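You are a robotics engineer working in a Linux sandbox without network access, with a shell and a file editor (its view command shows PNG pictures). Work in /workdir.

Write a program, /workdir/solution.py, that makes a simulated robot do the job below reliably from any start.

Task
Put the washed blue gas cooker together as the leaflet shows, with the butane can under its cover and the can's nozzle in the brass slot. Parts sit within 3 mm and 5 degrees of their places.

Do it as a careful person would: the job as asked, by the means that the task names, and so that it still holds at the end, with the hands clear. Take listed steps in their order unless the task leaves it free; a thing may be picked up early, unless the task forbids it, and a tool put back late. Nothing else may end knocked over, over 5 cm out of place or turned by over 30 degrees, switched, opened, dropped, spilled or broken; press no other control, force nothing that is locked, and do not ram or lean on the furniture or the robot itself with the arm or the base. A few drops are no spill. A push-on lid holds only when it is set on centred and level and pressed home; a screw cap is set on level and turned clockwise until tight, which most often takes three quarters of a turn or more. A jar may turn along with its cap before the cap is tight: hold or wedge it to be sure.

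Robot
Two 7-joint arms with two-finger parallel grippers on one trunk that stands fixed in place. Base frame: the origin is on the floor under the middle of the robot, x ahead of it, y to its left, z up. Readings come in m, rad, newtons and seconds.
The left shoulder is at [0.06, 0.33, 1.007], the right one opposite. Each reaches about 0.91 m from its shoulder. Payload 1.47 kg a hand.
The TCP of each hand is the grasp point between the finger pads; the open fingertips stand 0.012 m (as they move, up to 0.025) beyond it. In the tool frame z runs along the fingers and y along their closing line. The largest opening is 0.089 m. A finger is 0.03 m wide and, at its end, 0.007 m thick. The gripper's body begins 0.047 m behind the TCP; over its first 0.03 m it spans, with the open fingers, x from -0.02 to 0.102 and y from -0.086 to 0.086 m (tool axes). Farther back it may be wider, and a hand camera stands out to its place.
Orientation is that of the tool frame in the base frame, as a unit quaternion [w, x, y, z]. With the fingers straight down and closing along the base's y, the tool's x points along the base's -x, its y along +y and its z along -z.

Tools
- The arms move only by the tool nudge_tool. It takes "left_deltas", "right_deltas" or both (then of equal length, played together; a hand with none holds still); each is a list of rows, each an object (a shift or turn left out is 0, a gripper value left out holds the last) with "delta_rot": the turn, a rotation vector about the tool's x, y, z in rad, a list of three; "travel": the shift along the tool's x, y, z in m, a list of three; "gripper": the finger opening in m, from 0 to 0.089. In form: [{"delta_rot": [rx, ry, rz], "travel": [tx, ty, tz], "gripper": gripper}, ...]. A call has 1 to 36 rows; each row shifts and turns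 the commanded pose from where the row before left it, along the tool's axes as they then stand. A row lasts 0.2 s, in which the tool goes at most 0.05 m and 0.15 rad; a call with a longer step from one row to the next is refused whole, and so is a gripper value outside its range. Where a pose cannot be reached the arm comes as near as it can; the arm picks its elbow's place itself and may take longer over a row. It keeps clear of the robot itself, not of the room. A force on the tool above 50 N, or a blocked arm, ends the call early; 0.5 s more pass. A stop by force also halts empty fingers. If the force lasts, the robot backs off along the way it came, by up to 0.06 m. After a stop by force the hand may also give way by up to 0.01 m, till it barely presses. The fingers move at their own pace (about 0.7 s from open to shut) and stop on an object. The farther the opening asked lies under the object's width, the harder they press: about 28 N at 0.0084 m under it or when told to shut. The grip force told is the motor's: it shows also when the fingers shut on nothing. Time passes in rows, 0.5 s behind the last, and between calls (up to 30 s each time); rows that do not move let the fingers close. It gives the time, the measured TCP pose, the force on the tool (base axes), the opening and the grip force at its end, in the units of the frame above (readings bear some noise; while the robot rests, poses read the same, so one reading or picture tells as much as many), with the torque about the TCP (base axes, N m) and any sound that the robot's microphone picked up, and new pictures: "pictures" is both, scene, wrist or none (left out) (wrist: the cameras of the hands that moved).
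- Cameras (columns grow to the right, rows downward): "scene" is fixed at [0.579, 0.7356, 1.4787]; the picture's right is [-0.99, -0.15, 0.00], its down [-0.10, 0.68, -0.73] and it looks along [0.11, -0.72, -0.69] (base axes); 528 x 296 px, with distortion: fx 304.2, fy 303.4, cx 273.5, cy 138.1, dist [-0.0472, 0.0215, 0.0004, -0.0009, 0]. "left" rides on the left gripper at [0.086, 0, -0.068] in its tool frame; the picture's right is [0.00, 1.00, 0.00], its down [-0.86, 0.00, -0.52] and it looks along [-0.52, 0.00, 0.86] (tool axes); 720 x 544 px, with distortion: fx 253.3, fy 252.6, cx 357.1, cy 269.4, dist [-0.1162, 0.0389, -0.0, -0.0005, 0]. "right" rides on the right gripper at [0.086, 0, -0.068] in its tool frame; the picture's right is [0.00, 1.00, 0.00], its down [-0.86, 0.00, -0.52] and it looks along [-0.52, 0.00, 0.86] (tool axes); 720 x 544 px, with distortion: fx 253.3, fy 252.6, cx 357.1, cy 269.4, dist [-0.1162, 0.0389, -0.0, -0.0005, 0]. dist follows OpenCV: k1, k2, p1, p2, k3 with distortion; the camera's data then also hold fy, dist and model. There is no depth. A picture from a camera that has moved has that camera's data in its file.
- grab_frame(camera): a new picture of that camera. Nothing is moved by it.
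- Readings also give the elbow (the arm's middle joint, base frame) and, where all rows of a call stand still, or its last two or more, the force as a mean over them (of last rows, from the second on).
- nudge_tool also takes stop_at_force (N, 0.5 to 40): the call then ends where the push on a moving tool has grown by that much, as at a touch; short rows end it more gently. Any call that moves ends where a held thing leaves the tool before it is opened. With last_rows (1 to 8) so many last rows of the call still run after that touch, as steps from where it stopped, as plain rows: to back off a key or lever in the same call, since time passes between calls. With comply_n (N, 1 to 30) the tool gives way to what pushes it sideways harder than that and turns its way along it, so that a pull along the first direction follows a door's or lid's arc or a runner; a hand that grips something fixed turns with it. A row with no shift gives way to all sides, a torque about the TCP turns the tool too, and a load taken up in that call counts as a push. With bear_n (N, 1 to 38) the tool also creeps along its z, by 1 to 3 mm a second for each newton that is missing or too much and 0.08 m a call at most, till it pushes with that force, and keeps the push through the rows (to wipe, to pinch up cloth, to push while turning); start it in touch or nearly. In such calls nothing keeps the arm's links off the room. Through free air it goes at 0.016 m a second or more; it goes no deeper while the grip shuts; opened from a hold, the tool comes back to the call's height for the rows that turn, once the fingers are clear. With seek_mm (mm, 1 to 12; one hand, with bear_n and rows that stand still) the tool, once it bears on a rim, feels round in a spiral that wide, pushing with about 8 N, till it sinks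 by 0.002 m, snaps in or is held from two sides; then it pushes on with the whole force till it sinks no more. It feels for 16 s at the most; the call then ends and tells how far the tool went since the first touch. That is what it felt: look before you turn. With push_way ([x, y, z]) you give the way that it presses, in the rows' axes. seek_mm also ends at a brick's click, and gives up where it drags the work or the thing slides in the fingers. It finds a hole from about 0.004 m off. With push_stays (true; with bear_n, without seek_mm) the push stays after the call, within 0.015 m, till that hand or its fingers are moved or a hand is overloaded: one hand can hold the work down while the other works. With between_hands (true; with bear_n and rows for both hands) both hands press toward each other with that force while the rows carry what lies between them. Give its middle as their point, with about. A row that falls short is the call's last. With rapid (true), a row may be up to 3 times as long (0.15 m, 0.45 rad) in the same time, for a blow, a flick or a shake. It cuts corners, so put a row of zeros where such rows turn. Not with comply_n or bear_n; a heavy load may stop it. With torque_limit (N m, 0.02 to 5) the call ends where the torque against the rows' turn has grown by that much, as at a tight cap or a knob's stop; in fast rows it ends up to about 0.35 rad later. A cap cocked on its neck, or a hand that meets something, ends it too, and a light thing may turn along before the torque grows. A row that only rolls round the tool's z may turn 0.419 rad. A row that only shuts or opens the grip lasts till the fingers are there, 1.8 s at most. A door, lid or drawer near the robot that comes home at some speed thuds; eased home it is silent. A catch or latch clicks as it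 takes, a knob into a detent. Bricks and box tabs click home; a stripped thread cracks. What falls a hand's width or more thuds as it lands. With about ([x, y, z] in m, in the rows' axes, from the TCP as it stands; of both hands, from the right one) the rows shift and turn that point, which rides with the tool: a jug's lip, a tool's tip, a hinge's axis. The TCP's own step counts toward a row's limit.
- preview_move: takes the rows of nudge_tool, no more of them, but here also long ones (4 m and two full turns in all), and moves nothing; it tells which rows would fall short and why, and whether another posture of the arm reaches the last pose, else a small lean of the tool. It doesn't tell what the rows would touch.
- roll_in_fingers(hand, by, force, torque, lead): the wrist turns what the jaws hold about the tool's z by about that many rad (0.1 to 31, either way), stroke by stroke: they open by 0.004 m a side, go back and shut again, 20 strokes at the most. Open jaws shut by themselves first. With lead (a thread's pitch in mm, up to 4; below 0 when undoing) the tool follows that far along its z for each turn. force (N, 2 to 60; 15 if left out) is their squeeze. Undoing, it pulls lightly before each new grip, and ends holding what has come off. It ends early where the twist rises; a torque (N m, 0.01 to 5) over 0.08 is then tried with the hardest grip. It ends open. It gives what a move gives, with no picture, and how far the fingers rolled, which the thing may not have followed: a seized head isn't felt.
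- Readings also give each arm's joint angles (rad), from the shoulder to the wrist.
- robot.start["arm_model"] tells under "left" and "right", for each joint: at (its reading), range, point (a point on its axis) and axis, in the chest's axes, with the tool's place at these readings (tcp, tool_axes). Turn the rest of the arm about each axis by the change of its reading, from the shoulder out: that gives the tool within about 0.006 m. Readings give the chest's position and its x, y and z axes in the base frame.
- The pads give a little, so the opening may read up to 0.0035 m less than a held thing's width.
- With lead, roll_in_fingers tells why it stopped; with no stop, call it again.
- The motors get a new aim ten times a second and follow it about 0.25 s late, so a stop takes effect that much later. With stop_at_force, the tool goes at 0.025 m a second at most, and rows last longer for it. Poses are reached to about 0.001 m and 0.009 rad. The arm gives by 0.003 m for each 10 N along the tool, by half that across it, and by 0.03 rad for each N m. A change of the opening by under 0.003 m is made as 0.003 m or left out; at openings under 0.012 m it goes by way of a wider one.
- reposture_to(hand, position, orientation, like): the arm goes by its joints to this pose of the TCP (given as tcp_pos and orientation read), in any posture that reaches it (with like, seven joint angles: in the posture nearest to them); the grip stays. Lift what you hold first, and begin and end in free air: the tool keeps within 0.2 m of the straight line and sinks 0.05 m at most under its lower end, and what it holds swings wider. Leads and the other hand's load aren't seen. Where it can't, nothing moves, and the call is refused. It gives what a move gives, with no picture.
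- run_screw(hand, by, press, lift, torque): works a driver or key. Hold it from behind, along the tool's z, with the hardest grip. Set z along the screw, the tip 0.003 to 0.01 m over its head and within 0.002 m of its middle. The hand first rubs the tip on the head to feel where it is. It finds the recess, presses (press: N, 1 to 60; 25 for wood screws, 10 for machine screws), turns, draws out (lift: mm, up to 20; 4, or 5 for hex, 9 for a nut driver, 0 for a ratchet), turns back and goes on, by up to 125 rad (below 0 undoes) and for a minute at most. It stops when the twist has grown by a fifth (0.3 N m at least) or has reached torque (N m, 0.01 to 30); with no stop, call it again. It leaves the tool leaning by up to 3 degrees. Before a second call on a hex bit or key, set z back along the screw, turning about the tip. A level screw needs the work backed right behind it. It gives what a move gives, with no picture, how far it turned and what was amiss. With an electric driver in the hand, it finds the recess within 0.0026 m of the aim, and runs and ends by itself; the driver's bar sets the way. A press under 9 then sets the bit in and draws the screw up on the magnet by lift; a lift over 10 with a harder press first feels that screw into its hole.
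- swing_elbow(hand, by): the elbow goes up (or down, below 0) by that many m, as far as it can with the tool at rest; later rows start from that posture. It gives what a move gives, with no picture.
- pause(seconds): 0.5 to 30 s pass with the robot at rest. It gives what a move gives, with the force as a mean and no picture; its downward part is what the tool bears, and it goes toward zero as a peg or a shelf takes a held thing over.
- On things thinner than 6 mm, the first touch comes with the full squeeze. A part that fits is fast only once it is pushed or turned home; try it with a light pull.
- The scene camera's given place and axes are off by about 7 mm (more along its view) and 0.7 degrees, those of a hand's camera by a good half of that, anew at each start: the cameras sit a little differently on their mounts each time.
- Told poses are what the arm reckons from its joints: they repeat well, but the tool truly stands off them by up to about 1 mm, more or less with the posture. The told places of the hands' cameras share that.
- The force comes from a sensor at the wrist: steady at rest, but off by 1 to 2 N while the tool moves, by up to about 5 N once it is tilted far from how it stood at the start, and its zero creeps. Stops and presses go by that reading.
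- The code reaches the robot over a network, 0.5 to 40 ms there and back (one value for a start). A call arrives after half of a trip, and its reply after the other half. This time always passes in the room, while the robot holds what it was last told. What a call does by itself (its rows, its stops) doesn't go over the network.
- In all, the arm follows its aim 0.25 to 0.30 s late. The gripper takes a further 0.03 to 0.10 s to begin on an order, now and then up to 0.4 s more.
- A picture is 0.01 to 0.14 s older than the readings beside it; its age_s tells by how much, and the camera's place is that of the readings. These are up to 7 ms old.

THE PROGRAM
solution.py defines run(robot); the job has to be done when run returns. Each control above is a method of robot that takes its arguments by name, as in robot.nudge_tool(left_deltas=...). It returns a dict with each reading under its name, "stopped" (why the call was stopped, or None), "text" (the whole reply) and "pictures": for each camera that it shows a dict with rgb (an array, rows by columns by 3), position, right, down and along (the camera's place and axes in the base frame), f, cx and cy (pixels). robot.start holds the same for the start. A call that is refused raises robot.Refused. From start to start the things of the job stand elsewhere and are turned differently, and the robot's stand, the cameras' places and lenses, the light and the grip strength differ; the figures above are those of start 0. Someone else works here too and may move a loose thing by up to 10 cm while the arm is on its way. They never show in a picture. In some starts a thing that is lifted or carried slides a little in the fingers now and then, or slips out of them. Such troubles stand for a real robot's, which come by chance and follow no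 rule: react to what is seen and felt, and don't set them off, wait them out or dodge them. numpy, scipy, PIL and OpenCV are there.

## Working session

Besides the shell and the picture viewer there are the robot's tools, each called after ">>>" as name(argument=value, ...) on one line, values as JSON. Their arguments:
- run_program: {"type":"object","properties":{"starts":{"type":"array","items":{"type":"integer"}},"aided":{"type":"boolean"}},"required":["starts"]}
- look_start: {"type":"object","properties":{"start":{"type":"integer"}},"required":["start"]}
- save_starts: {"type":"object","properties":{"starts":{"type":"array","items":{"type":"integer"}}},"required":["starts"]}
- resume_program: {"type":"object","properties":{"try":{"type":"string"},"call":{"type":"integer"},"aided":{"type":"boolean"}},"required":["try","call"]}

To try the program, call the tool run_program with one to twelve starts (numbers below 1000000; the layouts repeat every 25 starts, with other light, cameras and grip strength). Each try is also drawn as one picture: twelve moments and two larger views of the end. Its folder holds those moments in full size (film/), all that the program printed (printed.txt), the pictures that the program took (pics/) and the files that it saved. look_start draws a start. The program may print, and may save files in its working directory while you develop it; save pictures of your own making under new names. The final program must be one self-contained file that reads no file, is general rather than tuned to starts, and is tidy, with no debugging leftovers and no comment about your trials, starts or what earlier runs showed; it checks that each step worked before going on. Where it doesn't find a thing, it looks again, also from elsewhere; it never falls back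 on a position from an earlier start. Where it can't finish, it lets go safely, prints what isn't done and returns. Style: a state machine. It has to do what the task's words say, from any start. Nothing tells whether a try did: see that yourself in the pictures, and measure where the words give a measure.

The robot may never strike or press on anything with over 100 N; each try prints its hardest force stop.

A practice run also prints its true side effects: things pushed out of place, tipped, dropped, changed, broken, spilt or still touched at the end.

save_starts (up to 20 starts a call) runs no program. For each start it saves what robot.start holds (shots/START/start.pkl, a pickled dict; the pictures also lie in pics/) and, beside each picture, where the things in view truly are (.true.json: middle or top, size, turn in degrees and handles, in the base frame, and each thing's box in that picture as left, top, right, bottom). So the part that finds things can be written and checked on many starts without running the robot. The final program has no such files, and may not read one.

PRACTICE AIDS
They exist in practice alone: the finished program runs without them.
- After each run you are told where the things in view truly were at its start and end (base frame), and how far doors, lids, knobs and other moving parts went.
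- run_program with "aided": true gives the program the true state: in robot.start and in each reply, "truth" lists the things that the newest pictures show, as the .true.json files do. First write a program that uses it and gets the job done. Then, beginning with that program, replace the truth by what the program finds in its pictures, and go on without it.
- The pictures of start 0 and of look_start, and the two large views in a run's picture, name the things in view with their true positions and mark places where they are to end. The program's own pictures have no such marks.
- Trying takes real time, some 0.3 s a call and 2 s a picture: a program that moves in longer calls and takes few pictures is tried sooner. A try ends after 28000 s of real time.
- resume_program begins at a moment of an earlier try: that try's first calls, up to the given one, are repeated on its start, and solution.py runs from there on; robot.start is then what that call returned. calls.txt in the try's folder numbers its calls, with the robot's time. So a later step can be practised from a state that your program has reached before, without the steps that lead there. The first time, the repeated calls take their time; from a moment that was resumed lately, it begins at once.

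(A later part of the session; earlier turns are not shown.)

View /workdir/v/a.png

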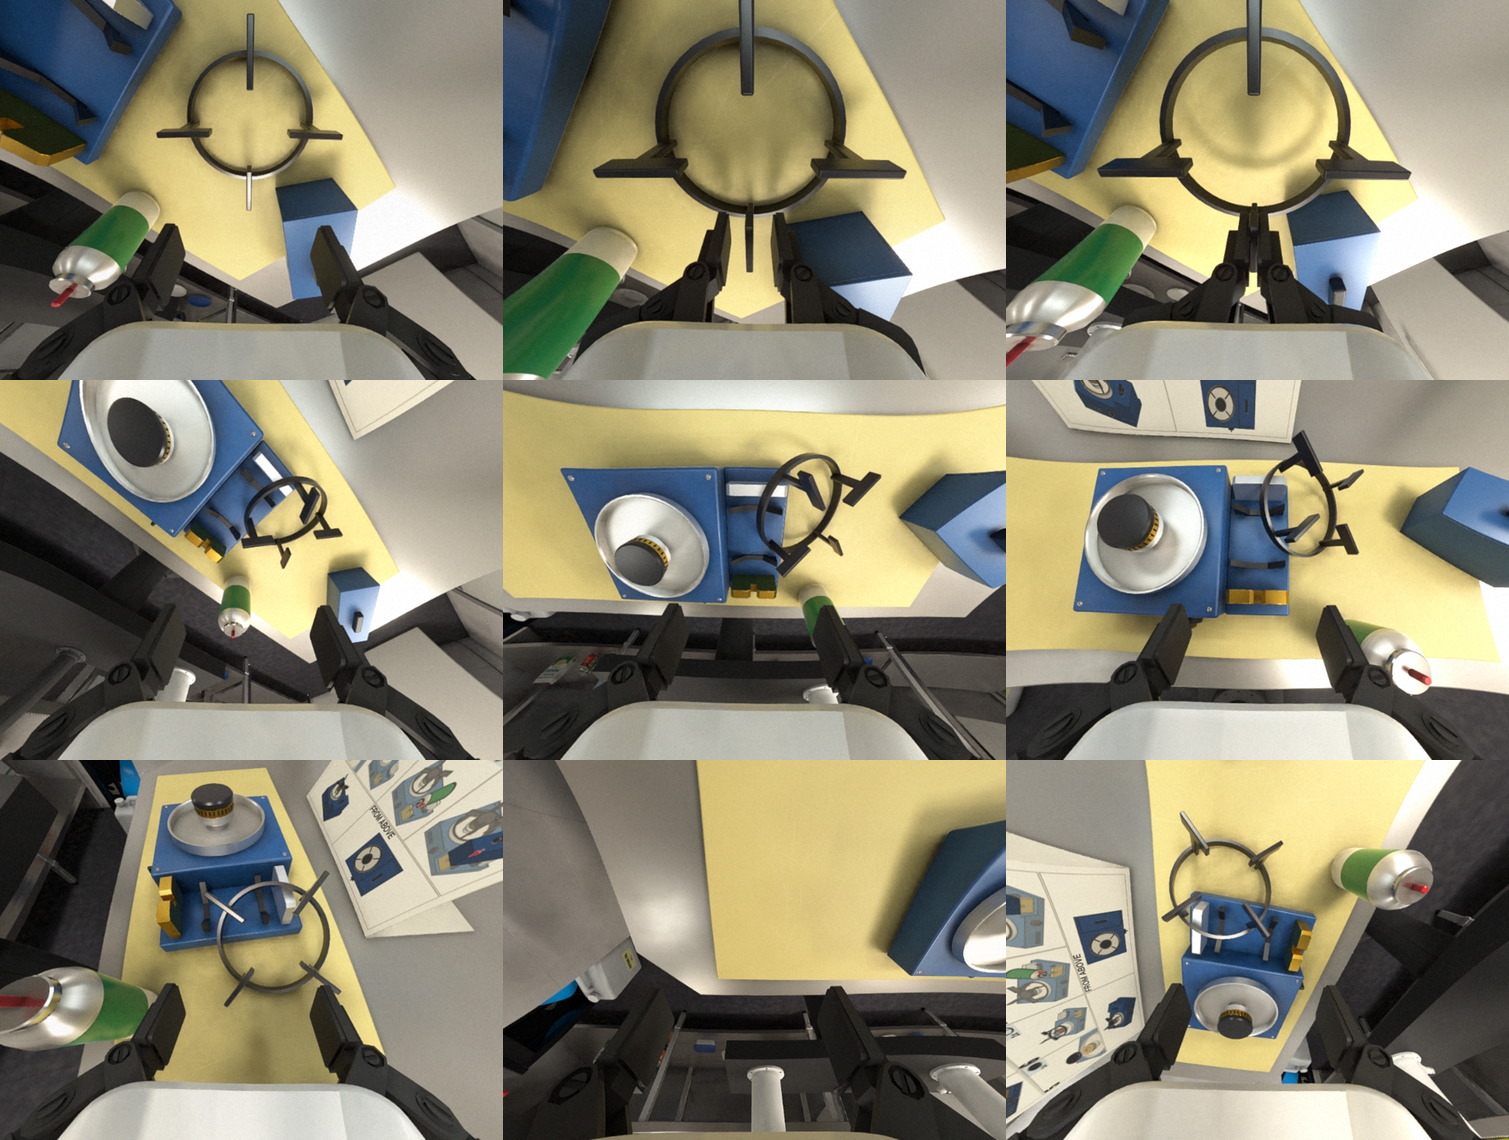

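```bash
cd /workdir && cat src/d_models.py src/g_plan.py
```

```text
# ---------------------------------------------------------------------------------------------- the hand

WIDE_OPEN = 0.0889
FINGER_TIP, PAD_HALF = 11.3 * MM, 15 * MM
NOMINAL_MOUNT = pose([0.0866, 0, -0.068], np.array([[0, 1, 0], [-0.8557, 0, -0.5175], [-0.5175, 0, 0.8557]]).T)


def finger_reach(opening):
    """How much farther the fingers stand out than when wide open: they swing on links."""
    return math.sqrt(0.055 ** 2 - (0.035465 - (WIDE_OPEN - opening) / 2) ** 2) - 0.042039


@functools.lru_cache(maxsize=64)
def hand_shape(opening):
    """The hand as its own camera sees it."""
    w, out = opening / 2 / MM, finger_reach(opening) / MM
    solids = [Box((-27, 27), (-54, 54), (-150, -46), radius=6)]
    for s in (-1, 1):
        solids += [Box((-15.1, 15.1), (s * (w + 0.1), s * (w + 7.8)), (out - 27, out + 11.1), BLACK, 1.2, 1.5),
                   Box((-9.7, 9.7), (s * (w + 3), s * (w + 12.9)), (out - 36, out - 1.1), BLACK, 0.8, 3),
                   Box((-17, 17), (s * (w + 1), s * (w + 20)), (out - 50, out - 26)),
                   Box((-10, 10), (s * (w + 10), s * (w + 42)), (out - 70, out - 33)),
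                   Box((-17, 17), (s * min(12, w + 2), s * (w + 20)), (-70, out - 40))]
    return Shape(solids)


def whole_hand(opening):
    """The hand with its camera and wrist, for the other hand to keep off."""
    camera, wrist = Box((-65, 105), (-25, 25), (-125, -60)), Box((-48, 48), (-48, 48), (-290, -120))
    return Shape(hand_shape(opening).solids + [camera, wrist])


def balls(xs, ys, zs, radius):
    return np.array([(*p, radius) for p in itertools.product(xs, ys, zs)], float) * MM


@functools.lru_cache(maxsize=64)
def hand_balls(opening):
    """Balls (x, y, z, radius) that fill the hand with its camera and wrist."""
    w, out = opening / 2 / MM, finger_reach(opening) / MM
    knuckle_y, knuckle_z = np.interp(w, (0, 28, 44.5), (46, 69, 78)), np.interp(w, (0, 28, 44.5), (-48, -55, -69))
    rows = [balls((-13, 13), np.linspace(-40, 40, 7), (-59,), 12),
            balls((-14, 14), (-34, 0, 34), (-80, -105, -130), 21), balls((0,), (0,), (-160, -200, -240), 48),
            balls((-50,), (-12, 12), (-92, -110), 13), balls((55, 72), (0,), (-100,), 12),
            balls((78,), (-9, 9), (-78,), 8), balls((90,), (-9, 9), (-68, -88), 8), balls((98,), (-9, 9), (-77,), 8)]
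    for s in (-1, 1):
        pad = out + np.array([10.5, 6, 0, -8, -17, -25])
        rows += [balls(np.linspace(-14, 14, 8), (s * (w + 1), s * (w + 6.5)), pad, 1),
                 balls((-6.5, 0, 6.5), (s * (w + 10),), out + np.array([-2, -8, -15, -22]), 2.8),
                 balls((-9, 0, 9), (s * (w + 11),), (out - 33,), 7.5), balls((0,), (s * (w + 25),), (out - 47,), 9),
                 balls((0,), (s * knuckle_y,), (knuckle_z,), 9)]
    return np.vstack(rows)


class Grip:
    """A way to hold a part: the tool's pose in the part's frame, and the finger openings that go with it.

    The pads close along the y axis of base, on a band that stands along its z axis.  The tool leans about the
    closing line, camera up for a positive lean, and the pads' lowest corner is at the height low."""

    def __init__(self, base, width, low, lean, wide, loose, cost=0.0):
        self.width, self.wide, self.loose = width * MM, wide * MM, loose * MM
        self.cost = cost + (lean / 50) ** 2
        R = rot(Y * lean * DEG) @ FINGERS_DOWN
        side = 1 if lean >= 0 else -1
        corner = np.array([side * PAD_HALF * (1 - abs(lean) / 45), 0, low * MM])
        tip = corner + side * PAD_HALF * R[:, 0]
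        self.tool = base @ pose(tip - (FINGER_TIP + finger_reach(self.width)) * R[:, 2], R)


# ------------------------------------------------------------------------------- the cooker and its parts
# The body's frame lies under the middle of its box: x points to the can's bay, -y to the front with the knob.
# A part's frame lies under its middle as it stands upright.

POST_X, DECK, BAY_X, BAY_FLOOR = -42.3, 66.2, 87.8, 26.7


def at(x=0.0, y=0.0, z=0.0, turn=0.0):
    return pose(np.array([x, y, z]) * MM, rot(Z * turn * DEG))


class Thing:
    """Something to find in pictures.  Its colour shows in a blob of some radius round a point of it."""

    def __init__(self, name, shape, colour, blob_at, blob_radius, symmetry):
        self.name, self.shape, self.colour = name, shape, colour
        self.blob_at, self.blob_radius = np.array(blob_at) * MM, blob_radius * MM
        self.round = symmetry is None
        self.period = 2 * math.pi / (symmetry or 24)
        self.turns = np.array([turn_z(k * self.period) for k in range(symmetry or 24)])


class Part(Thing):
    """A loose part.  It first meets the cooker at entry over its seat, stands a push of that many newtons on the
    way in, and may be let go from caught downward.  Its back grips take it when it lies on its back."""

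    def __init__(self, *look, seat, entry, caught, push, grips, back_grips=()):
        super().__init__(*look)
        self.seat, self.entry, self.caught, self.push = seat, entry * MM, caught * MM, push
        self.grips, self.back_grips = ([grip for grip in some if self.fits(grip)] for some in (grips, back_grips))

    def fits(self, grip):
        spheres = hand_balls(grip.wide)
        return (self.shape.distance(apply(grip.tool, spheres[:, :3])) - spheres[:, 3]).min() > MM


def body_shape():
    solids = [Box((-129.7, 45.8), (-94.6, 94.6), (5.6, DECK), BLUE, 3.7, 6),
              Box((-125, 129.7), (-94.6, 94.6), (5.6, BAY_FLOOR), BLUE, 3.7, 6),
              Lathe([(7.6, 60), (12, 60), (12, 80.5), (9.5, 83), (7.6, 83, 0, 1)], SILVER, 2.5, (POST_X, 0)),
              Box((BAY_X - 10, BAY_X + 10), (-78.8, -62.4), (18, 53.2), ANY, 0.5, 3),
              Box((BAY_X - 34.2, BAY_X + 34.2), (65.3, 78.5), (18, 67.1), SILVER, 3, 4),
              Box((0, 32), (-114, -94), (18, 52))]
    for s in (-1, 1):
        solids.append(Box((BAY_X + s * 4.6, BAY_X + s * 34), (-78.8, -62.4), (18, 70.7), ANY, 3, 4))
        solids += [Box((x - 5, x + 5), (s * 70, s * 80), (0, 8), BLACK, 0, 12) for x in (-110, 110)]
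        solids += [Box((BAY_X + s * 28, BAY_X + s * 32), (y - 3, y + 3), (18, 50), BLACK, 0, 4) for y in (-30.2, 44.9)]
    return Shape(solids)


def support_shape():
    solids = [Lathe([(61.7, 0), (65, 0), (65, 12.6, 0.5), (61.7, 12.6, 0.5)], BLACK, 4)]
    for k in range(4):
        frame = at(turn=45 + 90 * k)
        solids += [Box((54.5, 62.8), (-2.3, 2.3), (0, 44.5), BLACK, 0.7, 4, frame=frame),
                   Box((33.4, 77.6), (-2.2, 2.2), (42.5, 57), BLACK, 0.7, 4, frame=frame)]
    return Shape(solids)


def overturned(height):
    return pose(Z * height * MM, rot(X * math.pi))


def disc_grips(width, low, base=np.eye(4)):
    return [Grip(base, width, low, lean, wide, width + 14, cost)
            for lean in (-15, 0, 15, 30, 45, 60) for wide, cost in ((width + 26, 0), (width + 12, 0.5))]


BOARD_THICKNESS = 12 * MM
BOARD = Thing("board", Shape([Box((-160, 160), (-440, 440), (-12, 0), YELLOW, 0.5, 12)]), YELLOW, (0, 0, 0), 150, 2)
BODY = Part("cooker body", body_shape(), BLUE, (POST_X, 0, 60), 90, 1, seat=at(), entry=0, caught=0, push=0,
            grips=[Grip(at(POST_X, turn=turn), 24, DECK + 6, lean, 60, 50)
                   for turn in range(0, 360, 15) for lean in (0, 20, 40)])
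FEET = np.array([(x, y, 0) for x in (-110, 110) for y in (-75, 75)]) * MM
LYING = pose(rotation=np.array([Z, -Y, X]).T)

PAN = Part("drip pan", Shape([Lathe([(12.7, 0), (69.8, 0, 1), (70.8, 16, 0.8), (68, 16, 0.8), (66.9, 3.1, 0, 1),
                                     (12.7, 3.1)], SILVER, 4)]), SILVER, (0, 0, 6), 70, None,
           seat=at(POST_X, 0, DECK), entry=17, caught=10, push=4,
           grips=[Grip(at(y=s * 68.2), 4, 5, lean, 26, 18) for s in (-1, 1) for lean in (0, 15, 30)])
CUP = Part("silver cup", Shape([Lathe([(12.2, 0), (17.7, 0, 0.5), (17.7, 13.4), (26, 13.4, 0.5), (26, 24, 1, 1),
                                       (19.8, 24, 1, 1), (19.8, 16.9), (12.2, 16.9, 0, 1)], SILVER, 2.5)]),
           SILVER, (0, 0, 14), 26, None,
           seat=at(POST_X, 0, DECK + 3), entry=14, caught=8, push=7,
           grips=disc_grips(52, 6), back_grips=disc_grips(52, 3, overturned(24)))
RING = Part("brass ring", Shape([Lathe([(14.1, 0), (18.7, 0, 0.5), (18.7, 6.4), (27, 6.4, 0.3), (27, 15.7),
                                        (25.7, 17, 0, 1), (15.3, 17, 0, 1), (14.1, 15.8)], BRASS, 2.5)]),
            BRASS, (0, 0, 12), 27, None,
            seat=at(POST_X, 0, DECK + 3 + 17.6), entry=6.5, caught=3.5, push=3.5,
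            grips=disc_grips(54, 3.5), back_grips=disc_grips(54, 3, overturned(17)))
CAP = Part("black cap", Shape([Lathe([(0, 0), (12.5, 0), (12.5, 7.2), (28, 7.2), (28, 11.7), (25.7, 14, 0, 1),
                                      (0, 14)], BLACK, 2.5)]),
           BLACK, (0, 0, 11), 28, None,
           seat=at(POST_X, 0, DECK + 3 + 17.6 + 9.8), entry=7.2, caught=4.2, push=3.5,
           grips=disc_grips(56, 3.5), back_grips=disc_grips(56, 2.3, overturned(14)))
SUPPORT = Part("pan support", support_shape(), BLACK, (0, 0, 10), 70, 4,
               seat=at(POST_X, 0, DECK + 3), entry=13, caught=7, push=4,
               grips=[Grip(at(turn=45) @ at(x=54, turn=turn), 4.5, 36, lean, 30, 22)
                      for turn in (0, 180) for lean in (-15, 0, 15, 30, 45, 60)],
               back_grips=[Grip(overturned(57) @ at(x=63.3, turn=turn), 3.3, 43, lean, 28, 22)
                           for turn in (90, 270) for lean in (0, 30, 60)])
CAN = Part("butane can", Shape([Lathe([(0, 0), (28, 0, 2), (28, 36.4, 0, 1), (28, 99.7, 0, 1), (28, 104), (23.9, 113.8),
                                       (15.1, 119.5), (16.1, 119.5), (16.1, 124.4, 0.5, 1), (2.7, 124.4), (2.7, 137),
                                       (0, 137)], ANY, 3)]), GREEN, (0, 0, 68), 28, None,
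           seat=at(BAY_X, 63.7, 57.5, -90) @ LYING, entry=40, caught=6, push=5,
           grips=[Grip(at(z=z) @ LYING @ at(turn=turn), 56, -11, lean, 86, 58, abs(z - 62) / 20)
                  for z in (62, 72) for turn in (0, 180) for lean in range(-60, 61, 15)])
COVER = Part("can cover", Shape([Box((-37.8, 37.8), (-81.8, 81.8), (0, 68), BLUE, 0.3, 5, True),
                                 Box((-6.7, 6.7), (-24.8, 24.8), (64, 84), BLACK, 2.9, 3)]), BLUE, (0, 0, 62), 38, 2,
             seat=at(BAY_X, 0, BAY_FLOOR), entry=60, caught=8, push=3.5,
             grips=[Grip(at(turn=turn), width, 70, lean, width + 30, width + 16, cost)
                    for turn, width, cost in ((90, 13.4, 0), (0, 49.6, 1.2)) for lean in range(-45, 61, 15)])
PARTS = (PAN, CUP, RING, CAP, SUPPORT, CAN, COVER)

# The table under the board, and the room behind the board where the leaflet leans; both in the board's frame.
TABLE = Shape([Box((-230, 800), (-900, 900), (-80, -12))])
LEAFLET = Shape([Box((0, 60), (-340, 340), (0, 335), frame=at(180, 0, -12) @ pose(rotation=rot(Y * 35 * DEG)))])

# ---------------------------------------------------------------------------------------------- planning

STANDOFF = 70 * MM
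OVERLOOK, HOVER = 40 * MM, 10 * MM
CLEARANCE = 18 * MM
ELBOW_ROOM = 0.225    # between a forearm and the column of the other arm
Obstacle = collections.namedtuple("Obstacle", "shape pose margin worry")
Transfer = collections.namedtuple("Transfer", "cost part hand grip pick spot hand_over", defaults=(None, False))


class World:
    """Where the things are, and which parts sit on the cooker."""

    def __init__(self):
        self.poses, self.seated = {}, []
        self.cooker = BODY.shape    # the body and the seated parts as one shape
        self.stance = None          # how high and how level the body stands

    def seat(self, part):
        return self.poses[BODY] @ part.seat

    def shape(self, thing):
        return self.cooker if thing is BODY else thing.shape

    def set_seated(self, parts):
        back = inverse(self.poses[BODY])
        self.seated = list(parts)
        self.cooker = Shape(BODY.shape.solids + [Placed(solid, back @ self.poses[part])
                                                 for part in self.seated for solid in part.shape.solids])

    def with_part(self, part, T, seated=False):
        """A copy of the world in which the part lies elsewhere.  The body takes along what sits on it."""
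        other = copy.copy(self)
        riders = {rider: T @ inverse(self.poses[BODY]) @ self.poses[rider] for rider in self.seated if part is BODY}
        other.poses, other.seated = {**self.poses, **riders, part: T}, self.seated + [part] * seated
        return other

    def without(self, thing):
        """A copy of the world that lacks the thing and, with the body, all that sits on it."""
        other, gone = copy.copy(self), (thing, *self.seated) if thing is BODY else (thing,)
        other.poses = {t: T for t, T in self.poses.items() if t not in gone}
        other.seated = [t for t in self.seated if t not in gone]
        return other

    @property
    def table(self):
        return self.poses[BOARD][2, 3] - BOARD_THICKNESS

    def over(self, thing, solid, spots, margin=0.0):
        """Which spots of the floor plan lie within the outline of a level box of the thing."""
        T = self.poses[thing] @ solid.frame
        return (np.abs((spots - T[:2, 3]) @ T[:2, :2]) < solid.half[:2] + margin).all(-1)

    def on_table(self, spots):
        """Which spots lie on the board or on the table close round it, but not at the leaflet."""
        x, y = np.moveaxis((spots - self.poses[BOARD][:2, 3]) @ self.poses[BOARD][:2, :2], -1, 0)
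        return (x > -0.23) & (x < np.where(np.abs(y) < 0.33, 0.18, 0.28)) & (np.abs(y) < 0.58)

    def ground(self, spots):
        """The height of what a thing would lie on at each spot: the table, the board, or the cooker's bay or deck."""
        height = self.table + BOARD_THICKNESS * self.over(BOARD, BOARD.shape.solids[0], spots)
        for solid, top in zip(BODY.shape.solids[1::-1] if BODY in self.poses else (), (BAY_FLOOR, DECK)):
            height = np.where(self.over(BODY, solid, spots), self.poses[BODY][2, 3] + top * MM, height)
        return height

    def on_cooker(self, spots, margin=0.0):
        return BODY in self.poses and self.over(BODY, BODY.shape.solids[1], spots, margin)

    def squarely_on_board(self, body, margin):
        return self.over(BOARD, BOARD.shape.solids[0], apply(body, FEET)[:, :2], -margin).all()

    def landed(self, thing, T, sight):
        """The pose slid along the line of sight till the thing just touches something; None if that is far."""
        ways = moved([T] * 33, np.outer(np.linspace(-16, 16, 33) * MM, sight))
        space = room(self.obstacles(thing)[1:], carried(ways, part_balls(thing, np.eye(4)))).min(1)
        touching = np.flatnonzero((space[:-1] < 0) & (space[1:] >= 0))
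        return ways[touching[np.abs(touching - 16).argmin()]] if len(touching) else None

    def steadiness(self, thing, T):
        """One if the thing would stay in this pose, less if it would tip over, nought if it is sunk in or afloat."""
< truncated lines 270-350 >
...r(hand)].shoulder
            spare = np.linalg.norm((forearm - column)[..., :2], axis=2).min(1) - ELBOW_ROOM
            cost[near] += np.where(spare < 0, np.inf, 15 * np.maximum(0.05 - spare, 0))
        return cost

    def strokes(self, hand, tools, shifts, openings, obstacles):
        """The cost of each straight stroke from a tool pose by its shift.  The fingers go from the first of their
        two openings to the second before the stroke."""
        cost = np.zeros(len(tools))
        for end in (0, 1):
            live = np.flatnonzero(np.isfinite(cost))
            cost[live] += self.effort(hand, moved(tools[live], shifts[live] * end), obstacles) / 2
        worst = np.zeros(len(tools))
        for pair in {tuple(row) for row in openings}:
            for opening, share in ((pair[0], 0), (pair[1], 0), (pair[1], 0.25), (pair[1], 0.6), (pair[1], 1)):
                live = np.flatnonzero(np.isfinite(cost + worst) & (openings == pair).all(1))
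                if len(live):
                    spheres = carried(moved(tools[live], shifts[live] * share), hand_balls(opening))
                    worst[live] = np.maximum(worst[live], crowding(obstacles, spheres))
        return cost + worst

    def picks(self, world, hand, part, grips):
        """Tool poses and costs, grips by turns, for taking the part where it lies."""
        T = world.poses[part]
        tools = np.array([T @ part.turns @ grip.tool for grip in grips])
        openings = np.repeat([(grip.width, grip.wide) for grip in grips], len(part.turns), 0)
        flat = tools.reshape(-1, 4, 4)
        cost = self.strokes(hand, flat, -STANDOFF * flat[:, :3, 2], openings, world.obstacles(part))
        live = np.flatnonzero(np.isfinite(cost))
        cost[live] += self.effort(hand, moved(flat[live], 0.04 * Z), world.obstacles(part)) / 4
        return tools, cost.reshape(len(grips), -1)

    def places(self, world, hand, part, grips, spot, held=None):
        """Tool poses and costs, grips by turns, for putting the part on the spot, or on its seat if that is None.
        held is the part's pose in the tool's frame, once that has been measured."""
        goal = world.seat(part) if spot is None else spot
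        tools = np.array([goal @ part.turns @ (grip.tool if held is None else inverse(held)) for grip in grips])
        openings = np.repeat([(grip.width, grip.loose) for grip in grips], len(part.turns), 0)
        flat = tools.reshape(-1, 4, 4)
        rise = np.tile(Z * (part.entry + OVERLOOK), (len(flat), 1))
        obstacles = world.obstacles(part, give=0 if held is None else 2 * MM)
        cost = self.strokes(hand, flat, rise, openings, obstacles) + 3 * flat[:, 2, 1] ** 2
        return tools, cost.reshape(len(grips), -1)

    def grasps(self, world, part, shunned=(), among=None):
        """All the hands and grips that can take the part where it lies, each at its best turn.
        Grasps like the shunned ones come at a higher cost."""
        found = []
        for hand in self.chains:
            grips = part.grips if among is None else among[hand]
            if grips:
                tools, cost = self.picks(world, hand, part, grips)
                for earlier in shunned:
                    cost += 1.5 * (np.abs(tools[..., :3, :3] - earlier[:3, :3]).max((2, 3)) < 0.5)
                found += [Transfer(row.min() + grip.cost, part, hand, grip, turns[row.argmin()])
                          for grip, turns, row in zip(grips, tools, cost) if np.isfinite(row.min())]
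        return found

    def transfer(self, world, grasps, spot=None):
        """The best of the grasps for taking their part to the spot, or to its seat; None if none will do."""
        found = []
        for hand in {grasp.hand for grasp in grasps}:
            mine = [grasp for grasp in grasps if grasp.hand == hand]
            costs = self.places(world, hand, mine[0].part, [grasp.grip for grasp in mine], spot)[1].min(1)
            found += [grasp._replace(cost=grasp.cost + cost, spot=spot)
                      for grasp, cost in zip(mine, costs) if np.isfinite(cost)]
        return min(found, key=lambda option: option.cost, default=None)

    def relay(self, world, part, grasps):
        """A transfer to a free spot of the board from which the part can then be taken to its seat, or None."""
        seating = {hand: [grip for grip, row in zip(part.grips, self.places(world, hand, part, part.grips, None)[1])
                          if np.isfinite(row.min())] for hand in self.chains}
        found = []
        for spot in free_spots(world, part)[:160]:
            there = world.with_part(part, spot)
            second = self.transfer(there, self.grasps(there, part, among=seating))
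            first = second and self.transfer(world, grasps, spot)
            if first:
                found.append(first._replace(cost=first.cost + second.cost))
                if len(found) > 4 or found[-1].cost < 3:
                    break
        return min(found, key=lambda option: option.cost, default=None)

    def meeting(self, world, task, held):
        """The tool pose in which the part can be offered to the other hand, and that hand's transfer; or None."""
        part, taker = task.part, self.other(task.hand)
        seating = np.minimum(self.places(world, taker, part, part.grips, None)[1].min(1), 3)
        giver = [Obstacle(whole_hand(task.grip.loose), np.eye(4), 4 * MM, 2)]
        takes = []
        for grip, cost in zip(part.grips, seating):
            tools = held @ part.turns @ grip.tool
            crowd = np.max([crowding(giver, carried(tools @ pose(-Z * back), hand_balls(opening)))
                            for back, opening in ((0, grip.width), (0, grip.wide), (0.03, grip.wide))], 0)
            takes += [(c + cost + grip.cost, grip, tool) for c, tool in zip(crowd, tools) if np.isfinite(c)]
        takes = sorted(takes, key=lambda take: take[0])[:12]

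        across = Y if task.hand == "right" else -Y
        ways = [rot(Z * azimuth * DEG) @ rot(swing(-Z, across) * lean / 90) @ rot(Z * roll * DEG) @ FINGERS_DOWN
                for azimuth in (-30, 0, 30) for lean in (60, 90) for roll in range(0, 360, 45)]
        offers = np.array([pose(apply(world.poses[BOARD], (-0.08, y, z)), R)
                           for y in (-0.22, 0, 0.22) for z in (0.14, 0.22) for R in ways])
        obstacles = [o._replace(margin=CLEARANCE) for o in world.obstacles(part)]
        openings = np.tile((task.grip.width, task.grip.loose), (len(offers), 1))
        offering = self.strokes(task.hand, offers, -STANDOFF * offers[:, :3, 2], openings, obstacles)
        offering += crowding(obstacles, carried(offers, part_balls(part, held))) + 5 * offers[:, 2, 3]
        offering += world.on_cooker(offers[:, :2, 3], 0.03)
        best = np.argsort(offering)[:min(120, np.isfinite(offering).sum())]
        if not takes or not len(best):
            return None
        tools = np.array([offers[k] @ tool for k in best for _, _, tool in takes])
        openings = np.array([(grip.width, grip.wide) for _ in best for _, grip, _ in takes])
        cost = self.strokes(taker, tools, -STANDOFF * tools[:, :3, 2], openings, obstacles)
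        cost += np.add.outer(offering[best], [take[0] for take in takes]).ravel()
        k = cost.argmin()
        if not np.isfinite(cost[k]):
            return None
        return offers[best[k // len(takes)]], Transfer(cost[k], part, taker, takes[k % len(takes)][1], tools[k])

    def turn_over(self, world, part, shunned):
        """A grasp from which the other hand can take the part over, or None."""
        among = dict.fromkeys(self.chains, part.grips + part.back_grips)
        for grasp in sorted(self.grasps(world, part, shunned, among), key=lambda grasp: grasp.cost)[:6]:
            if self.meeting(world, grasp, inverse(grasp.grip.tool)):
                return grasp._replace(hand_over=True)
        return None

    def seat_cost(self, world, part):
        """How hard it is to put the part on its seat when its turn has come."""
        for earlier in PARTS[:PARTS.index(part)]:
            world = world.with_part(earlier, world.seat(earlier), earlier not in world.seated)
        return min(self.places(world, hand, part, part.grips, None)[1].min() for hand in self.chains)

    def drag(self, world, parts):
        """The slide of the cooker over the board that best brings the parts' seats within reach, or None."""
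        body, outline = world.poses[BODY], part_balls(BODY, np.eye(4))
        loose = [o for o in world.obstacles(BODY, *world.seated) if o.worry]
        best, least = None, min(max(self.seat_cost(world, part) for part in parts), 9) - 1
        for shift in sorted(lattice(0.12, 0.06, 0, step=0.008) * [1, 2, 1], key=np.linalg.norm)[1:]:
            way, price = moved([body] * 5, shift * np.linspace(0.2, 1, 5)[:, None]), 20 * np.linalg.norm(shift)
            if (shift[0] > 0 or price > least or not world.squarely_on_board(way[-1], 2 * MM)
                    or room(loose, carried(way, outline)).min() < 5 * MM):
                continue
            short = world.with_part(BODY, shifted(way[-1], -unit(shift) * 3 * MM))
            price += max(self.seat_cost(short, part) for part in parts)
            for hand in self.chains if price < least else ():
                tools, cost = (a[:, 0] for a in self.picks(world, hand, BODY, BODY.grips))
                cost += self.picks(short, hand, BODY, BODY.grips)[1][:, 0] + [grip.cost for grip in BODY.grips]
                k = cost.argmin()
                if price + cost[k] < least:
                    best, least = Transfer(cost[k], BODY, hand, BODY.grips[k], tools[k], way[-1]), price + cost[k]
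        return best

    def routes(self, hand, start, joints, goal, end, spheres, obstacles):
        """Ways from a pose and its joints to another that keep the balls clear, lowest first.
        Each has three legs: up, across and down."""
        chain = self.chains[hand]
        count = int(max(gap(start, goal)[0] / 0.025, np.abs(end - joints).max() / 0.1)) + 2
        share = np.linspace(0, 1, count)[:, None]
        turns = chain.forward(joints + (end - joints) * share)[0]
        misfit = rotvec(start[:3, :3] @ turns[0].T) * (1 - share) + rotvec(goal[:3, :3] @ turns[-1].T) * share
        turns = rot(misfit) @ turns
        at_ends = np.minimum(room(obstacles, carried(np.array([start, goal]), spheres)), CLEARANCE) - 1.5 * MM
        for height in np.arange(min(start[2, 3], goal[2, 3]), 1.25, 0.015):
            a, b = (np.r_[T[:2, 3], max(T[2, 3], height)] for T in (start, goal))
            easiest, least = None, np.inf
            for pull in (0, 0.03, 0.09):
                points = a + (b - a) * share
                points += unit((chain.shoulder - points) * [1, 1, 0]) * pull * (0.5 + np.sin(math.pi * share))
                across = [pose(point, R) for point, R in zip(points, turns)]
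                legs = line(start, across[0], 0.02), across, line(across[-1], goal, 0.02)
                if least < 2 or any((room(obstacles, carried(np.array(leg), spheres)) < need).any()
                                    for leg, need in zip(legs, (at_ends[0], CLEARANCE, at_ends[1]))):
                    break
                effort = self.effort(hand, np.array(across), obstacles).max() + 10 * pull
                if effort < least:
                    easiest, least = across, effort
            if easiest:
                yield easiest[:1], easiest[1:], [goal]

    def gate(self, world, hand, height, tool, joints):
        """An easy pose over a tool pose, at least at that height, and the joints in which a straight move from the
        given ones ends there.  If need be it is nearer to the shoulder or farther off, and leans less."""
        chain = self.chains[hand]
        inward, rise = unit((chain.shoulder - tool[:3, 3]) * [1, 1, 0]), Z * max(height - tool[2, 3], 0)
        ways = np.array(list(itertools.product(np.arange(-0.1, 0.3, 0.05), (0, 0.5, 1))))
        changes = [np.r_[rise + inward * pull, swing(tool[:3, 2], -Z) * righting] for pull, righting in ways]
        paths = np.array([[nudged(tool, change * k / 12) for k in range(1, 13)] for change in changes])
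        ends, strain = chain.trail(joints, paths)
        gates = paths[:, -1]
        k = np.argmin(np.minimum(strain, 20) + self.effort(hand, gates, world.obstacles()) + np.abs(ways) @ (2, 0.6))
        return gates[k], ends[k] if np.isfinite(strain[k]) else chain.easiest(gates[k])

    def viewpoints(self, world, hands, load, target, distance):
        """Hands and tool poses from which to look at a point from different sides, the best first.
        hands gives a cost for using each hand."""
        tools = np.array([gaze(target, distance, azimuth * DEG, lean * DEG)
                          for azimuth in range(0, 360, 20) for lean in (0, 20, 40, 55)])
        obstacles = [o._replace(margin=0.025) for o in world.obstacles()]
        spheres = np.vstack([hand_balls(WIDE_OPEN), load])
        common = crowding(obstacles, carried(tools, spheres)) + (1 + tools[:, 2, 2]) * 3
        costs = {hand: self.effort(hand, tools, obstacles) + common + hands[hand] for hand in hands}
        hand = min(costs, key=lambda hand: np.sort(np.minimum(costs[hand], 20))[:8].sum())
        cost, eyes = costs[hand], (tools @ NOMINAL_MOUNT)[:, :3, 3]
        while np.isfinite(cost.min()):
            k = cost.argmin()
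            yield hand, tools[k]
            apart = np.linalg.norm(eyes - eyes[k], axis=1) / distance
            cost = np.where(apart < 0.2, np.inf, cost + 6 * np.maximum(0.7 - apart, 0))


def free_spots(world, part):
    """Poses on the board that leave room round the part, the roomy ones near the robot's middle first."""
    board, things = world.poses[BOARD], [o for o in world.obstacles(part) if o.worry]
    ways = [np.eye(4)] + {COVER: [at(turn=90)], CAN: [at(turn=a) @ LYING for a in range(0, 360, 45)]}.get(part, [])
    rated = []
    for way in ways:
        points = apply(way, part.shape.skin)
        low, high = points.min(0), points.max(0)
        way = shifted(way, -np.r_[(low + high)[:2] / 2, low[2]])
        shifts = lattice(*(BOARD.shape.high - (high - low) / 2 - 0.015)[:2], 0, step=0.04)
        spots = board @ moved([way] * len(shifts), shifts)
        space = room(things, carried(spots, part_balls(part, np.eye(4))), 0.06).min(1)
        middles = apply(board, shifts)
        free = (space > 15 * MM) & (world.ground(middles[:, :2]) < middles[:, 2] + MM)
        rated += zip((np.linalg.norm(middles[:, :2], axis=1) - 3 * space + 0.02 * tilt(way))[free], spots[free])
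    return [spot for _, spot in sorted(rated, key=lambda item: item[0])]


def gaze(target, distance, azimuth, lean):
    """The tool pose from which the camera has the target in the clear part of its picture."""
    R = rot(Z * azimuth) @ rot(Y * lean) @ FINGERS_DOWN
    return pose(target - R @ (NOMINAL_MOUNT[:3, 3] + unit([-0.27, 0, 1]) * distance), R)
```

```bash
cd /workdir && cat src/e_fit.py; cat dev/lib.py; cat dev/par.sh; cat dev/build.sh; nproc
```

```text
# ------------------------------------------------------------------------------------------ edge fitting


def ramp(value, low, high):
    return np.clip((value - low) / (high - low), 0, 1)


def told_camera(picture):
    u, _, v = np.linalg.svd(np.array([picture["right"], picture["down"], picture["along"]]).T)
    return pose(picture["position"], u @ v)


def colour_cast(image):
    """The colour in which grey things show."""
    few, cast = image[::4, ::4].reshape(-1, 3) + 4, np.ones(3)
    for limit in (0.3, 0.16, 0.1):
        even = few / cast
        grey = few[(np.ptp(even, axis=1) < limit * even.max(1)) & (few.min(1) > 70) & (few.max(1) < 245)]
        if len(grey) > 200:
            cast = np.median(grey / grey.mean(1, keepdims=True), 0)
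    return cast


class View:
    """One picture of a hand camera, with its colour classes and the areas that are burnt out to white.
    Its screens are the hand and what that holds."""

    def __init__(self, picture, opening, lens):
        self.lens, self.hand = lens, hand_shape(round(opening, 4))
        self.tool = told_camera(picture) @ inverse(NOMINAL_MOUNT)
        self.screens = {self.hand: self.tool}
        self.focal = np.array([picture["f"], picture.get("fy", picture["f"])])
        self.centre = np.array([picture["cx"], picture["cy"]])
        self.dist = np.array(picture.get("dist", np.zeros(5)), float)
        self.size = np.array(picture["rgb"].shape[1::-1])
        self.image = cv2.GaussianBlur(np.asarray(picture["rgb"], np.float32), (0, 0), 0.7)
        self.burnt = cv2.erode((self.image.min(2) > 248).astype(np.float32), np.ones((5, 5)))
        self.grains = {}
        lens.casts.append(colour_cast(self.image))

    def classes(self):
        """How well each pixel suits each colour class, after evening out the camera's colour cast."""
        image = cv2.GaussianBlur(self.image, (0, 0), 0.7) + 4
        r, g, b = np.moveaxis(image / np.median(self.lens.casts, 0).astype(np.float32), 2, 0)
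        top, least = np.maximum(np.maximum(r, g), b), np.minimum(np.minimum(r, g), b)
        light = top / np.percentile(image[::4, ::4].max(2), 85)
        warm, tint = (r - b) / (r + b), 1 - least / top
        classes, lit = np.ones((7, *r.shape), np.float32), ramp(light, 0.25, 0.4)
        classes[BLUE] = ramp(-warm, 0.1, 0.2) * ramp(b / g, 1.0, 1.1) * ramp(b - r, 8, 16)
        classes[BRASS] = ramp(warm, 0.36, 0.5) * ramp(r / g, 1.08, 1.2)
        classes[BLACK] = ramp(-light, -0.85, -0.25) * ramp(least - top, -34, -18)
        classes[SILVER] = ramp(-tint, -0.3, -0.18) * lit
        classes[GREEN] = ramp(g / r, 1.2, 1.4) * ramp(g / b, 1.1, 1.25) * ramp(g - r, 10, 20)
        classes[YELLOW] = ramp(warm, 0.03, 0.1) * (1 - classes[BRASS]) * ramp(g / b, 1.05, 1.15) * lit
        return classes

    def grain(self, blur):
        """The picture's edge directions, as doubled angles so that they can be blurred."""
        if not self.grains:
            dx, dy = (cv2.Sobel(self.image, cv2.CV_32F, *order, scale=1 / 8) for order in ((1, 0), (0, 1)))
            xx, yy, xy = (dx * dx).sum(2), (dy * dy).sum(2), (dx * dy).sum(2)
            energy = xx + yy + 1e-6
            contrast = np.maximum(np.sqrt(energy) / (self.image.max(2) + 60) - 0.008, 0)
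            self.grains[0] = np.dstack([xx - yy, 2 * xy]) * (contrast / (contrast + 0.03) / energy)[..., None]
        if blur not in self.grains:
            self.grains[blur] = cv2.GaussianBlur(self.grains[0], (0, 0), blur)
        return self.grains[blur]

    def unmasked(self):
        """One where the picture shows the room, nought where it shows a screen."""
        grid = np.stack(np.meshgrid(*(np.arange(3.5, n, 8) for n in self.size)), -1)
        matrix = np.array([[self.focal[0], 0, self.centre[0]], [0, self.focal[1], self.centre[1]], [0, 0, 1]])
        rays = cv2.undistortPoints(grid.reshape(-1, 1, 2), matrix, self.dist)[:, 0]
        points = apply(self.camera, 0.25 * unit(np.c_[rays, np.ones(len(rays))]))
        hidden = np.any([shape.hides(apply(inverse(T), points), apply(inverse(T), self.camera[:3, 3]))
                         for shape, T in self.screens.items()], 0).reshape(grid.shape[:2])
        return cv2.resize(1 - cv2.dilate(hidden.astype(np.float32), np.ones((2, 2))), tuple(map(int, self.size)))

    def add_screen(self, shape, T):
        self.screens[shape] = T
        self.__dict__.pop("unmasked", None)

    def shows(self, pixels):
        return self.read(self.unmasked, pixels) * self.within(pixels, 2)

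    def evidence(self, shape, T, shifts, blur, rough=False):
        """For each shift of the shape: how much of its outline lies on like edges, and how much of it is in view.
        A rough answer also counts edges that the shape itself hides."""
        eye = apply(inverse(T), self.camera[:3, 3])
        rows, points, out, outline = visible_edges(shape.edges, eye)
        few = np.arange(0, len(rows), 1 + len(rows) // (120 if rough else 240))
        if not rough:
            few = few[~shape.hides(points[few] + out[few] * outline[few, None] * 0.4 * MM, eye)]
        if not len(few):
            return np.zeros((2, len(shifts)))
        M = inverse(self.camera) @ T
        local = apply(M, points[few])
        u, v = unit(self.pixels(local + rows[few, ALONG] @ M[:3, :3].T * 0.2 * MM) - self.pixels(local)).T
        pixels = self.pixels((local + (shifts @ self.camera[:3, :3])[:, None]).astype(np.float32))
        weight = np.where(outline[few], 1, 0.5) * (self.within(pixels) if shape is self.hand else self.shows(pixels))
        match = (self.read(self.grain(blur), pixels) * np.c_[v * v - u * u, -2 * u * v]).sum(2)
        return np.array([(match * weight).sum(1), weight.sum(1)])

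    @property
    def camera(self):
        return self.tool @ self.lens.mount

    def pixels(self, local):
        """Where points given in the camera's frame show."""
        depth = np.maximum(local[..., 2], 1e-3)
        x, y = np.clip(local[..., 0] / depth, -3, 3), np.clip(local[..., 1] / depth, -3, 3)
        k1, k2, p1, p2, k3 = self.dist.tolist()
        r2 = x * x + y * y
        scale = 1 + r2 * (k1 + r2 * (k2 + r2 * k3))
        bent = np.stack([x * scale + 2 * p1 * x * y + p2 * (r2 + 2 * x * x),
                         y * scale + p1 * (r2 + 2 * y * y) + 2 * p2 * x * y], -1)
        return bent * self.focal.astype(x.dtype) + self.centre.astype(x.dtype)

    def project(self, points):
        return self.pixels(apply(inverse(self.camera), points))

    def scale(self, point):
        """Pixels to the metre at a point."""
        return self.focal[0] / np.linalg.norm(point - self.camera[:3, 3])

    def within(self, pixels, border=6):
        return ((pixels > border) & (pixels < self.size - border)).all(-1)

    @staticmethod
    def read(image, pixels):
        flat = pixels.reshape(-1, pixels.shape[-2], 2).astype(np.float32)
        values = [cv2.remap(image, flat[k:k + 30000], None, cv2.INTER_LINEAR, borderMode=cv2.BORDER_REPLICATE)
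                  for k in range(0, len(flat), 30000)]
        return np.concatenate(values).reshape(*pixels.shape[:-1], *image.shape[2:])


class Lens:
    """Where a hand's camera truly sits on the tool, and the colour casts of its pictures."""

    def __init__(self):
        self.mount, self.casts = NOMINAL_MOUNT.copy(), []


class Trace:
    """The visible edge samples of one shape in one view, and the picture's edges nearest to them.
    It is dazzled if the shape is silver and lies where the picture is burnt out."""

    STEP = 0.5

    def __init__(self, view, shape, T, others=()):
        self.view = view
        eye = view.camera[:3, 3]
        rows, points, out, outline = visible_edges(shape.edges, apply(inverse(T), eye))
        world = apply(T, points)
        keep = view.within(view.project(world))
        probe = world + out @ T[:3, :3].T * np.where(outline, 0.4 * MM, 0)[:, None]
        for other, place in {**dict(others), **view.screens, shape: T}.items():
            back, live = inverse(place), np.flatnonzero(keep)
            keep[live[other.hides(apply(back, probe[live]), apply(back, eye))]] = False
        self.points, self.out, self.along = points[keep], out[keep], rows[keep, ALONG]
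        self.outline, self.colour = outline[keep], rows[keep, COLOUR].astype(int)
        silver = world[keep][self.colour == SILVER]
        self.dazzled = len(silver) and view.read(view.burnt, view.project(silver[None])).sum() > 0.4 * keep.sum()

    def place(self, T):
        """The samples in the camera's frame, their pixels, and the outward normals in the picture."""
        view = self.view
        M = inverse(view.camera) @ T
        local = apply(M, self.points)
        pixels = view.pixels(local)
        along = unit(view.pixels(local + self.along @ M[:3, :3].T * 0.2 * MM) - pixels)
        normals = along[:, ::-1] * [1, -1]
        outward = view.pixels(local + self.out @ M[:3, :3].T * 0.2 * MM) - pixels
        return local, pixels, normals * np.where((normals * outward).sum(1) < 0, -1, 1)[:, None]

    def search(self, T, span):
        """Looks across each sample, up to span pixels far, for an edge with the right colour inside it."""
        view = self.view
        _, pixels, normals = self.place(T)
        offsets = np.arange(-span - 1, span + 1.01, self.STEP)
        line = pixels[:, None] + normals[:, None] * offsets[:, None]
        along = normals[:, None, ::-1] * [1, -1]
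        profile = sum(view.read(view.image, line + along * k) for k in (-1.5, 0, 1.5)) / 3
        slope = np.linalg.norm(profile[:, 2:] - profile[:, :-2], axis=2) / (profile[:, 1:-1].max(2) + 60)
        suits = np.ones_like(slope)
        for colour in set(self.colour[self.outline]) - {ANY, SILVER}:
            mine = self.outline & (self.colour == colour)
            inside = view.read(view.classes[colour], line[mine, 1:-1] - normals[mine, None] * 1.8)
            glare = ramp(view.read(view.image, line[mine, 1:-1] - normals[mine, None] * 1.8).max(2), 215, 245)
            suits[mine] = 0.25 + 0.75 * np.maximum(inside, glare * (colour in (BRASS, BLUE)))
        before, here, after = slope[:, :-2], slope[:, 1:-1], slope[:, 2:]
        merit = np.where((here >= before) & (here > after), np.sqrt(here) * suits[:, 1:-1], 0)
        merit *= np.exp(-0.5 * (offsets[2:-2] / (0.6 * span)) ** 2)
        rows, best = np.arange(len(pixels)), merit.argmax(1)
        a, b, c = before[rows, best], here[rows, best], after[rows, best]
        offset = offsets[2:-2][best] + self.STEP * np.clip(0.5 * (a - c) / np.minimum(a - 2 * b + c, -1e-9), -1, 1)
        self.strength = ramp(b, 0.015, 0.07) * suits[:, 1:-1][rows, best] * (merit[rows, best] > 0)
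        self.targets, self.normals, self.offset = pixels + normals * offset[:, None], normals, offset

    def equations(self, T, scale):
        """Weights and misses in pixels, and their slopes for moving the shape and for moving the camera."""
        view = self.view
        camera = view.camera
        local = apply(inverse(camera) @ T, self.points)
        pixels = view.pixels(local)
        miss = ((pixels - self.targets) * self.normals).sum(1)
        moves = np.stack([view.pixels(local + axis * 1e-5) - pixels for axis in np.eye(3)], 1)
        slope = (moves * self.normals[:, None]).sum(2) / 1e-5
        weight = self.strength * np.where(self.outline, 1, 0.5) / (1 + (miss / scale) ** 2) ** 2
        world = slope @ camera[:3, :3].T
        by_shape = np.hstack([world, np.cross(self.points @ T[:3, :3].T, world)])
        return weight, miss, by_shape, -np.hstack([slope, np.cross(local, slope)])

    def agreement(self):
        """The weighted count of samples that lie on an edge of the picture, and the count of all."""
        weight = np.where(self.outline, 1, 0.5)
        return (weight * ramp(self.strength, 0.1, 0.6) * ramp(-np.abs(self.offset), -1.5, -0.7)).sum(), weight.sum()


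class Fit:
    """A pose found in pictures, the share of the model's edges that bear it out, and how many were in view.
    It is dazzled if none of the pictures could have shown the thing well."""

    def __init__(self, T, score, seen, dazzled):
        self.pose, self.score, self.seen, self.dazzled = T, score, seen, dazzled
        self.merit = score * seen / (seen + 25)

    @property
    def sure(self):
        return self.merit > 0.35


def fit_pose(shape, T, views, others=(), spans=(8, 5, 3, 2, 2), slack=(0.02, 0.02, 0.02, 0.3, 0.3, 0.3), axes=None):
    """Moves a shape till its edges lie on those in the views.  slack says how far it may stray along the axes."""
    first = T
    turn = np.kron(np.eye(2), np.eye(3) if axes is None else axes)
    prior = turn @ np.diag(1 / np.square(slack)) @ turn.T
    traces = []
    for k, span in enumerate(spans):
        if k % 2 == 0:
            traces = [t for t in (Trace(view, shape, T, others) for view in views) if len(t.points) > 5]
        for trace in traces:
            trace.search(T, span)
        for _ in range(3):
            A, b = prior.copy(), prior @ offset_from(T, first)
            for trace in traces:
                weight, miss, J, _ = trace.equations(T, max(0.5 * span, 0.8))
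                A += J.T @ (J * weight[:, None])
                b += J.T @ (weight * miss)
            T = nudged(T, -np.linalg.solve(A, b))
    for trace in traces:
        trace.search(T, 2)
    clear = [trace for trace in traces if not trace.dazzled]
    good, seen = np.sum([(0, 0)] + [trace.agreement() for trace in clear or traces], 0)
    return Fit(T, good / max(seen, 1), seen, bool(traces and not clear))
import sys,time,os; sys.path.insert(0,'dev')
os.environ.setdefault('OMP_NUM_THREADS','1'); os.environ.setdefault('OPENBLAS_NUM_THREADS','1')
from data import *
for f in sorted(glob.glob('src/*.py')): exec(compile(open(f).read(),f,'exec'))
np.set_printoptions(precision=3,suppress=True,linewidth=170)
exec(open('dev/env.py').read().split("linewidth=170)\n")[1])
KEY={'body':BODY,'pan':PAN,'cup':CUP,'ring':RING,'cap':CAP,'support':SUPPORT,'can':CAN,'cover':COVER,'board':BOARD}
def truth_world(s):
    T={}
    for f in glob.glob(f'shots/{s}/pics/*.true.json'):
        for t in json.load(open(f))['things']: T[t['name']]=t
    W=World()
    for k,th in KEY.items():
        t=T.get(NAMES[k])
        if t is None or k=='board': continue
        W.poses[th]=tpose(k,t)
        if k in('cup','ring','cap') and t['tilt']>5:
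            R=rot(Y*-t['tilt']*DEG); W.poses[th]=pose(np.array(t['centre'])-R@Z*t['size'][2]/2,R)
    b=T.get(NAMES['board']); xy=b['centre'][:2] if b else {1:(.71,.09),6:(.66,.04),9:(.66,-.06),17:(.71,-.01)}.get(s,W.poses[BODY][:2,3])
    W.poses[BOARD]=pose([*xy,0.752]); W.stance=W.poses[BODY]
    return W
def start_of(s): return pickle.load(open(f'shots/{s}/start.pkl','rb'))
#!/bin/bash
# usage: par.sh script args...   (splits the args over two processes)
s=$1; shift; n=$(( ($#+1)/2 ))
python3 $s "${@:1:$n}" > /tmp/a.txt 2>&1 & python3 $s "${@:$((n+1))}" > /tmp/b.txt 2>&1; wait; cat /tmp/a.txt /tmp/b.txt
#!/bin/bash
cd /workdir; if [ "$1" = final ]; then cat src/*.py > solution.py; else cat src/*.py dev/rec.py dev/hook.py $1 > solution.py; fi; python -c "import solution"
2
```

```bash
cd /workdir && sed -n 78,165p src/g_plan.py
```

```text
        return ways[touching[np.abs(touching - 16).argmin()]] if len(touching) else None

    def steadiness(self, thing, T):
        """One if the thing would stay in this pose, less if it would tip over, nought if it is sunk in or afloat."""
        points = apply(T, thing.shape.skin)
        space = room(self.obstacles(thing)[1:], np.c_[points, np.zeros(len(points))][:, None]).min(1)
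        if abs(space.min()) > 4 * MM:
            return 0.0
        feet = cv2.convexHull((points[space < space.min() + 4 * MM, :2] / MM).astype(np.float32))
        middle = apply(T, thing.shape.middle)[:2] / MM
        return 1.0 if cv2.pointPolygonTest(feet, tuple(middle), True) > -5 else 0.65

    def others(self, *things):
        """The shapes and poses that may hide the given things."""
        things += tuple(self.seated) if BODY in things else ()
        return [(t.shape, T) for t, T in self.poses.items() if t not in things and t is not BOARD]

    def obstacles(self, *without, give=0.0):
        """All that the hand has to keep off, the leaflet first.  It may brush the cooker and its parts by give."""
        board = self.poses[BOARD]
        found = [Obstacle(LEAFLET, board, 5 * MM, 2)] + [Obstacle(flat, board, MM, 0) for flat in (BOARD.shape, TABLE)]
        for thing, T in self.poses.items():
            if thing is not BOARD and thing not in without:
                fixed = thing is BODY or thing in self.seated
                found.append(Obstacle(thing.shape, T, 0.2 * MM - give if fixed else 2.5 * MM, 0.5 if fixed else 2))
        return found


def room(obstacles, spheres, far=0.03):
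    """For each set of balls (sets by balls by x, y, z, radius), the room left to each obstacle."""
    points, radii = spheres[..., :3].reshape(-1, 3), spheres[..., 3].ravel()
    least = np.full((len(spheres), len(obstacles)), far)
    for k, (shape, T, _, _) in enumerate(obstacles):
        local = apply(inverse(T), points)
        near = np.flatnonzero((np.abs(local - shape.middle) - (shape.high - shape.low) / 2).max(1) < far + radii)
        if len(near):
            np.minimum.at(least[:, k], near // spheres.shape[1], shape.distance(local[near]) - radii[near])
    return least


def carried(poses, spheres):
    """The balls as they stand at each of the poses."""
    points = np.einsum("nij,pj->npi", poses[:, :3, :3], spheres[:, :3]) + poses[:, None, :3, 3]
    return np.concatenate([points, np.broadcast_to(spheres[:, 3:], (*points.shape[:2], 1))], 2)


def part_balls(part, held):
    """Points all over a held part, in the tool's frame."""
    points = apply(held, part.shape.skin[::2])
    return np.c_[points, np.zeros(len(points))]


def crowding(obstacles, spheres):
    """A cost for each set of balls: infinite where they touch something, nought where they have room."""
    spare = room(obstacles, spheres) - [o.margin for o in obstacles]
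    cost = (np.clip(1 - spare / (10 * MM), 0, 1) ** 2 * [o.worry for o in obstacles]).sum(1)
    return np.where((spare < 0).any(1), np.inf, cost)


def moved(poses, shifts):
    poses = np.array(poses)
    poses[:, :3, 3] += shifts
    return poses


class Planner:
    """Chooses hands, grips and paths that are in reach and keep the hand off everything."""

    def __init__(self, chains):
        self.chains = chains

    def other(self, hand):
        return next(other for other in self.chains if other != hand)

    def effort(self, hand, tools, obstacles):
        """The strain of each tool pose; infinite where it is out of reach or the forearm would hit something."""
        chain = self.chains[hand]
        cost = np.full(len(tools), np.inf)
        near = np.flatnonzero(np.linalg.norm(tools[:, :3, 3] - 0.2 * tools[:, :3, 2] - chain.shoulder, axis=1) < 0.76)
        if len(near):
            q, cost[near] = chain.postures(tools[near])
            joints = chain.forward(q)[3]
            forearm = joints[:, 3, None] + (joints[:, 5] - joints[:, 3])[:, None] * np.linspace(0, 1, 5)[:, None]
            cost[near] += crowding(obstacles, np.concatenate([forearm, np.full((len(q), 5, 1), 0.07)], 2))
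            column = self.chains[self.other(hand)].shoulder
            spare = np.linalg.norm((forearm - column)[..., :2], axis=2).min(1) - ELBOW_ROOM
            cost[near] += np.where(spare < 0, np.inf, 15 * np.maximum(0.05 - spare, 0))
        return cost
```

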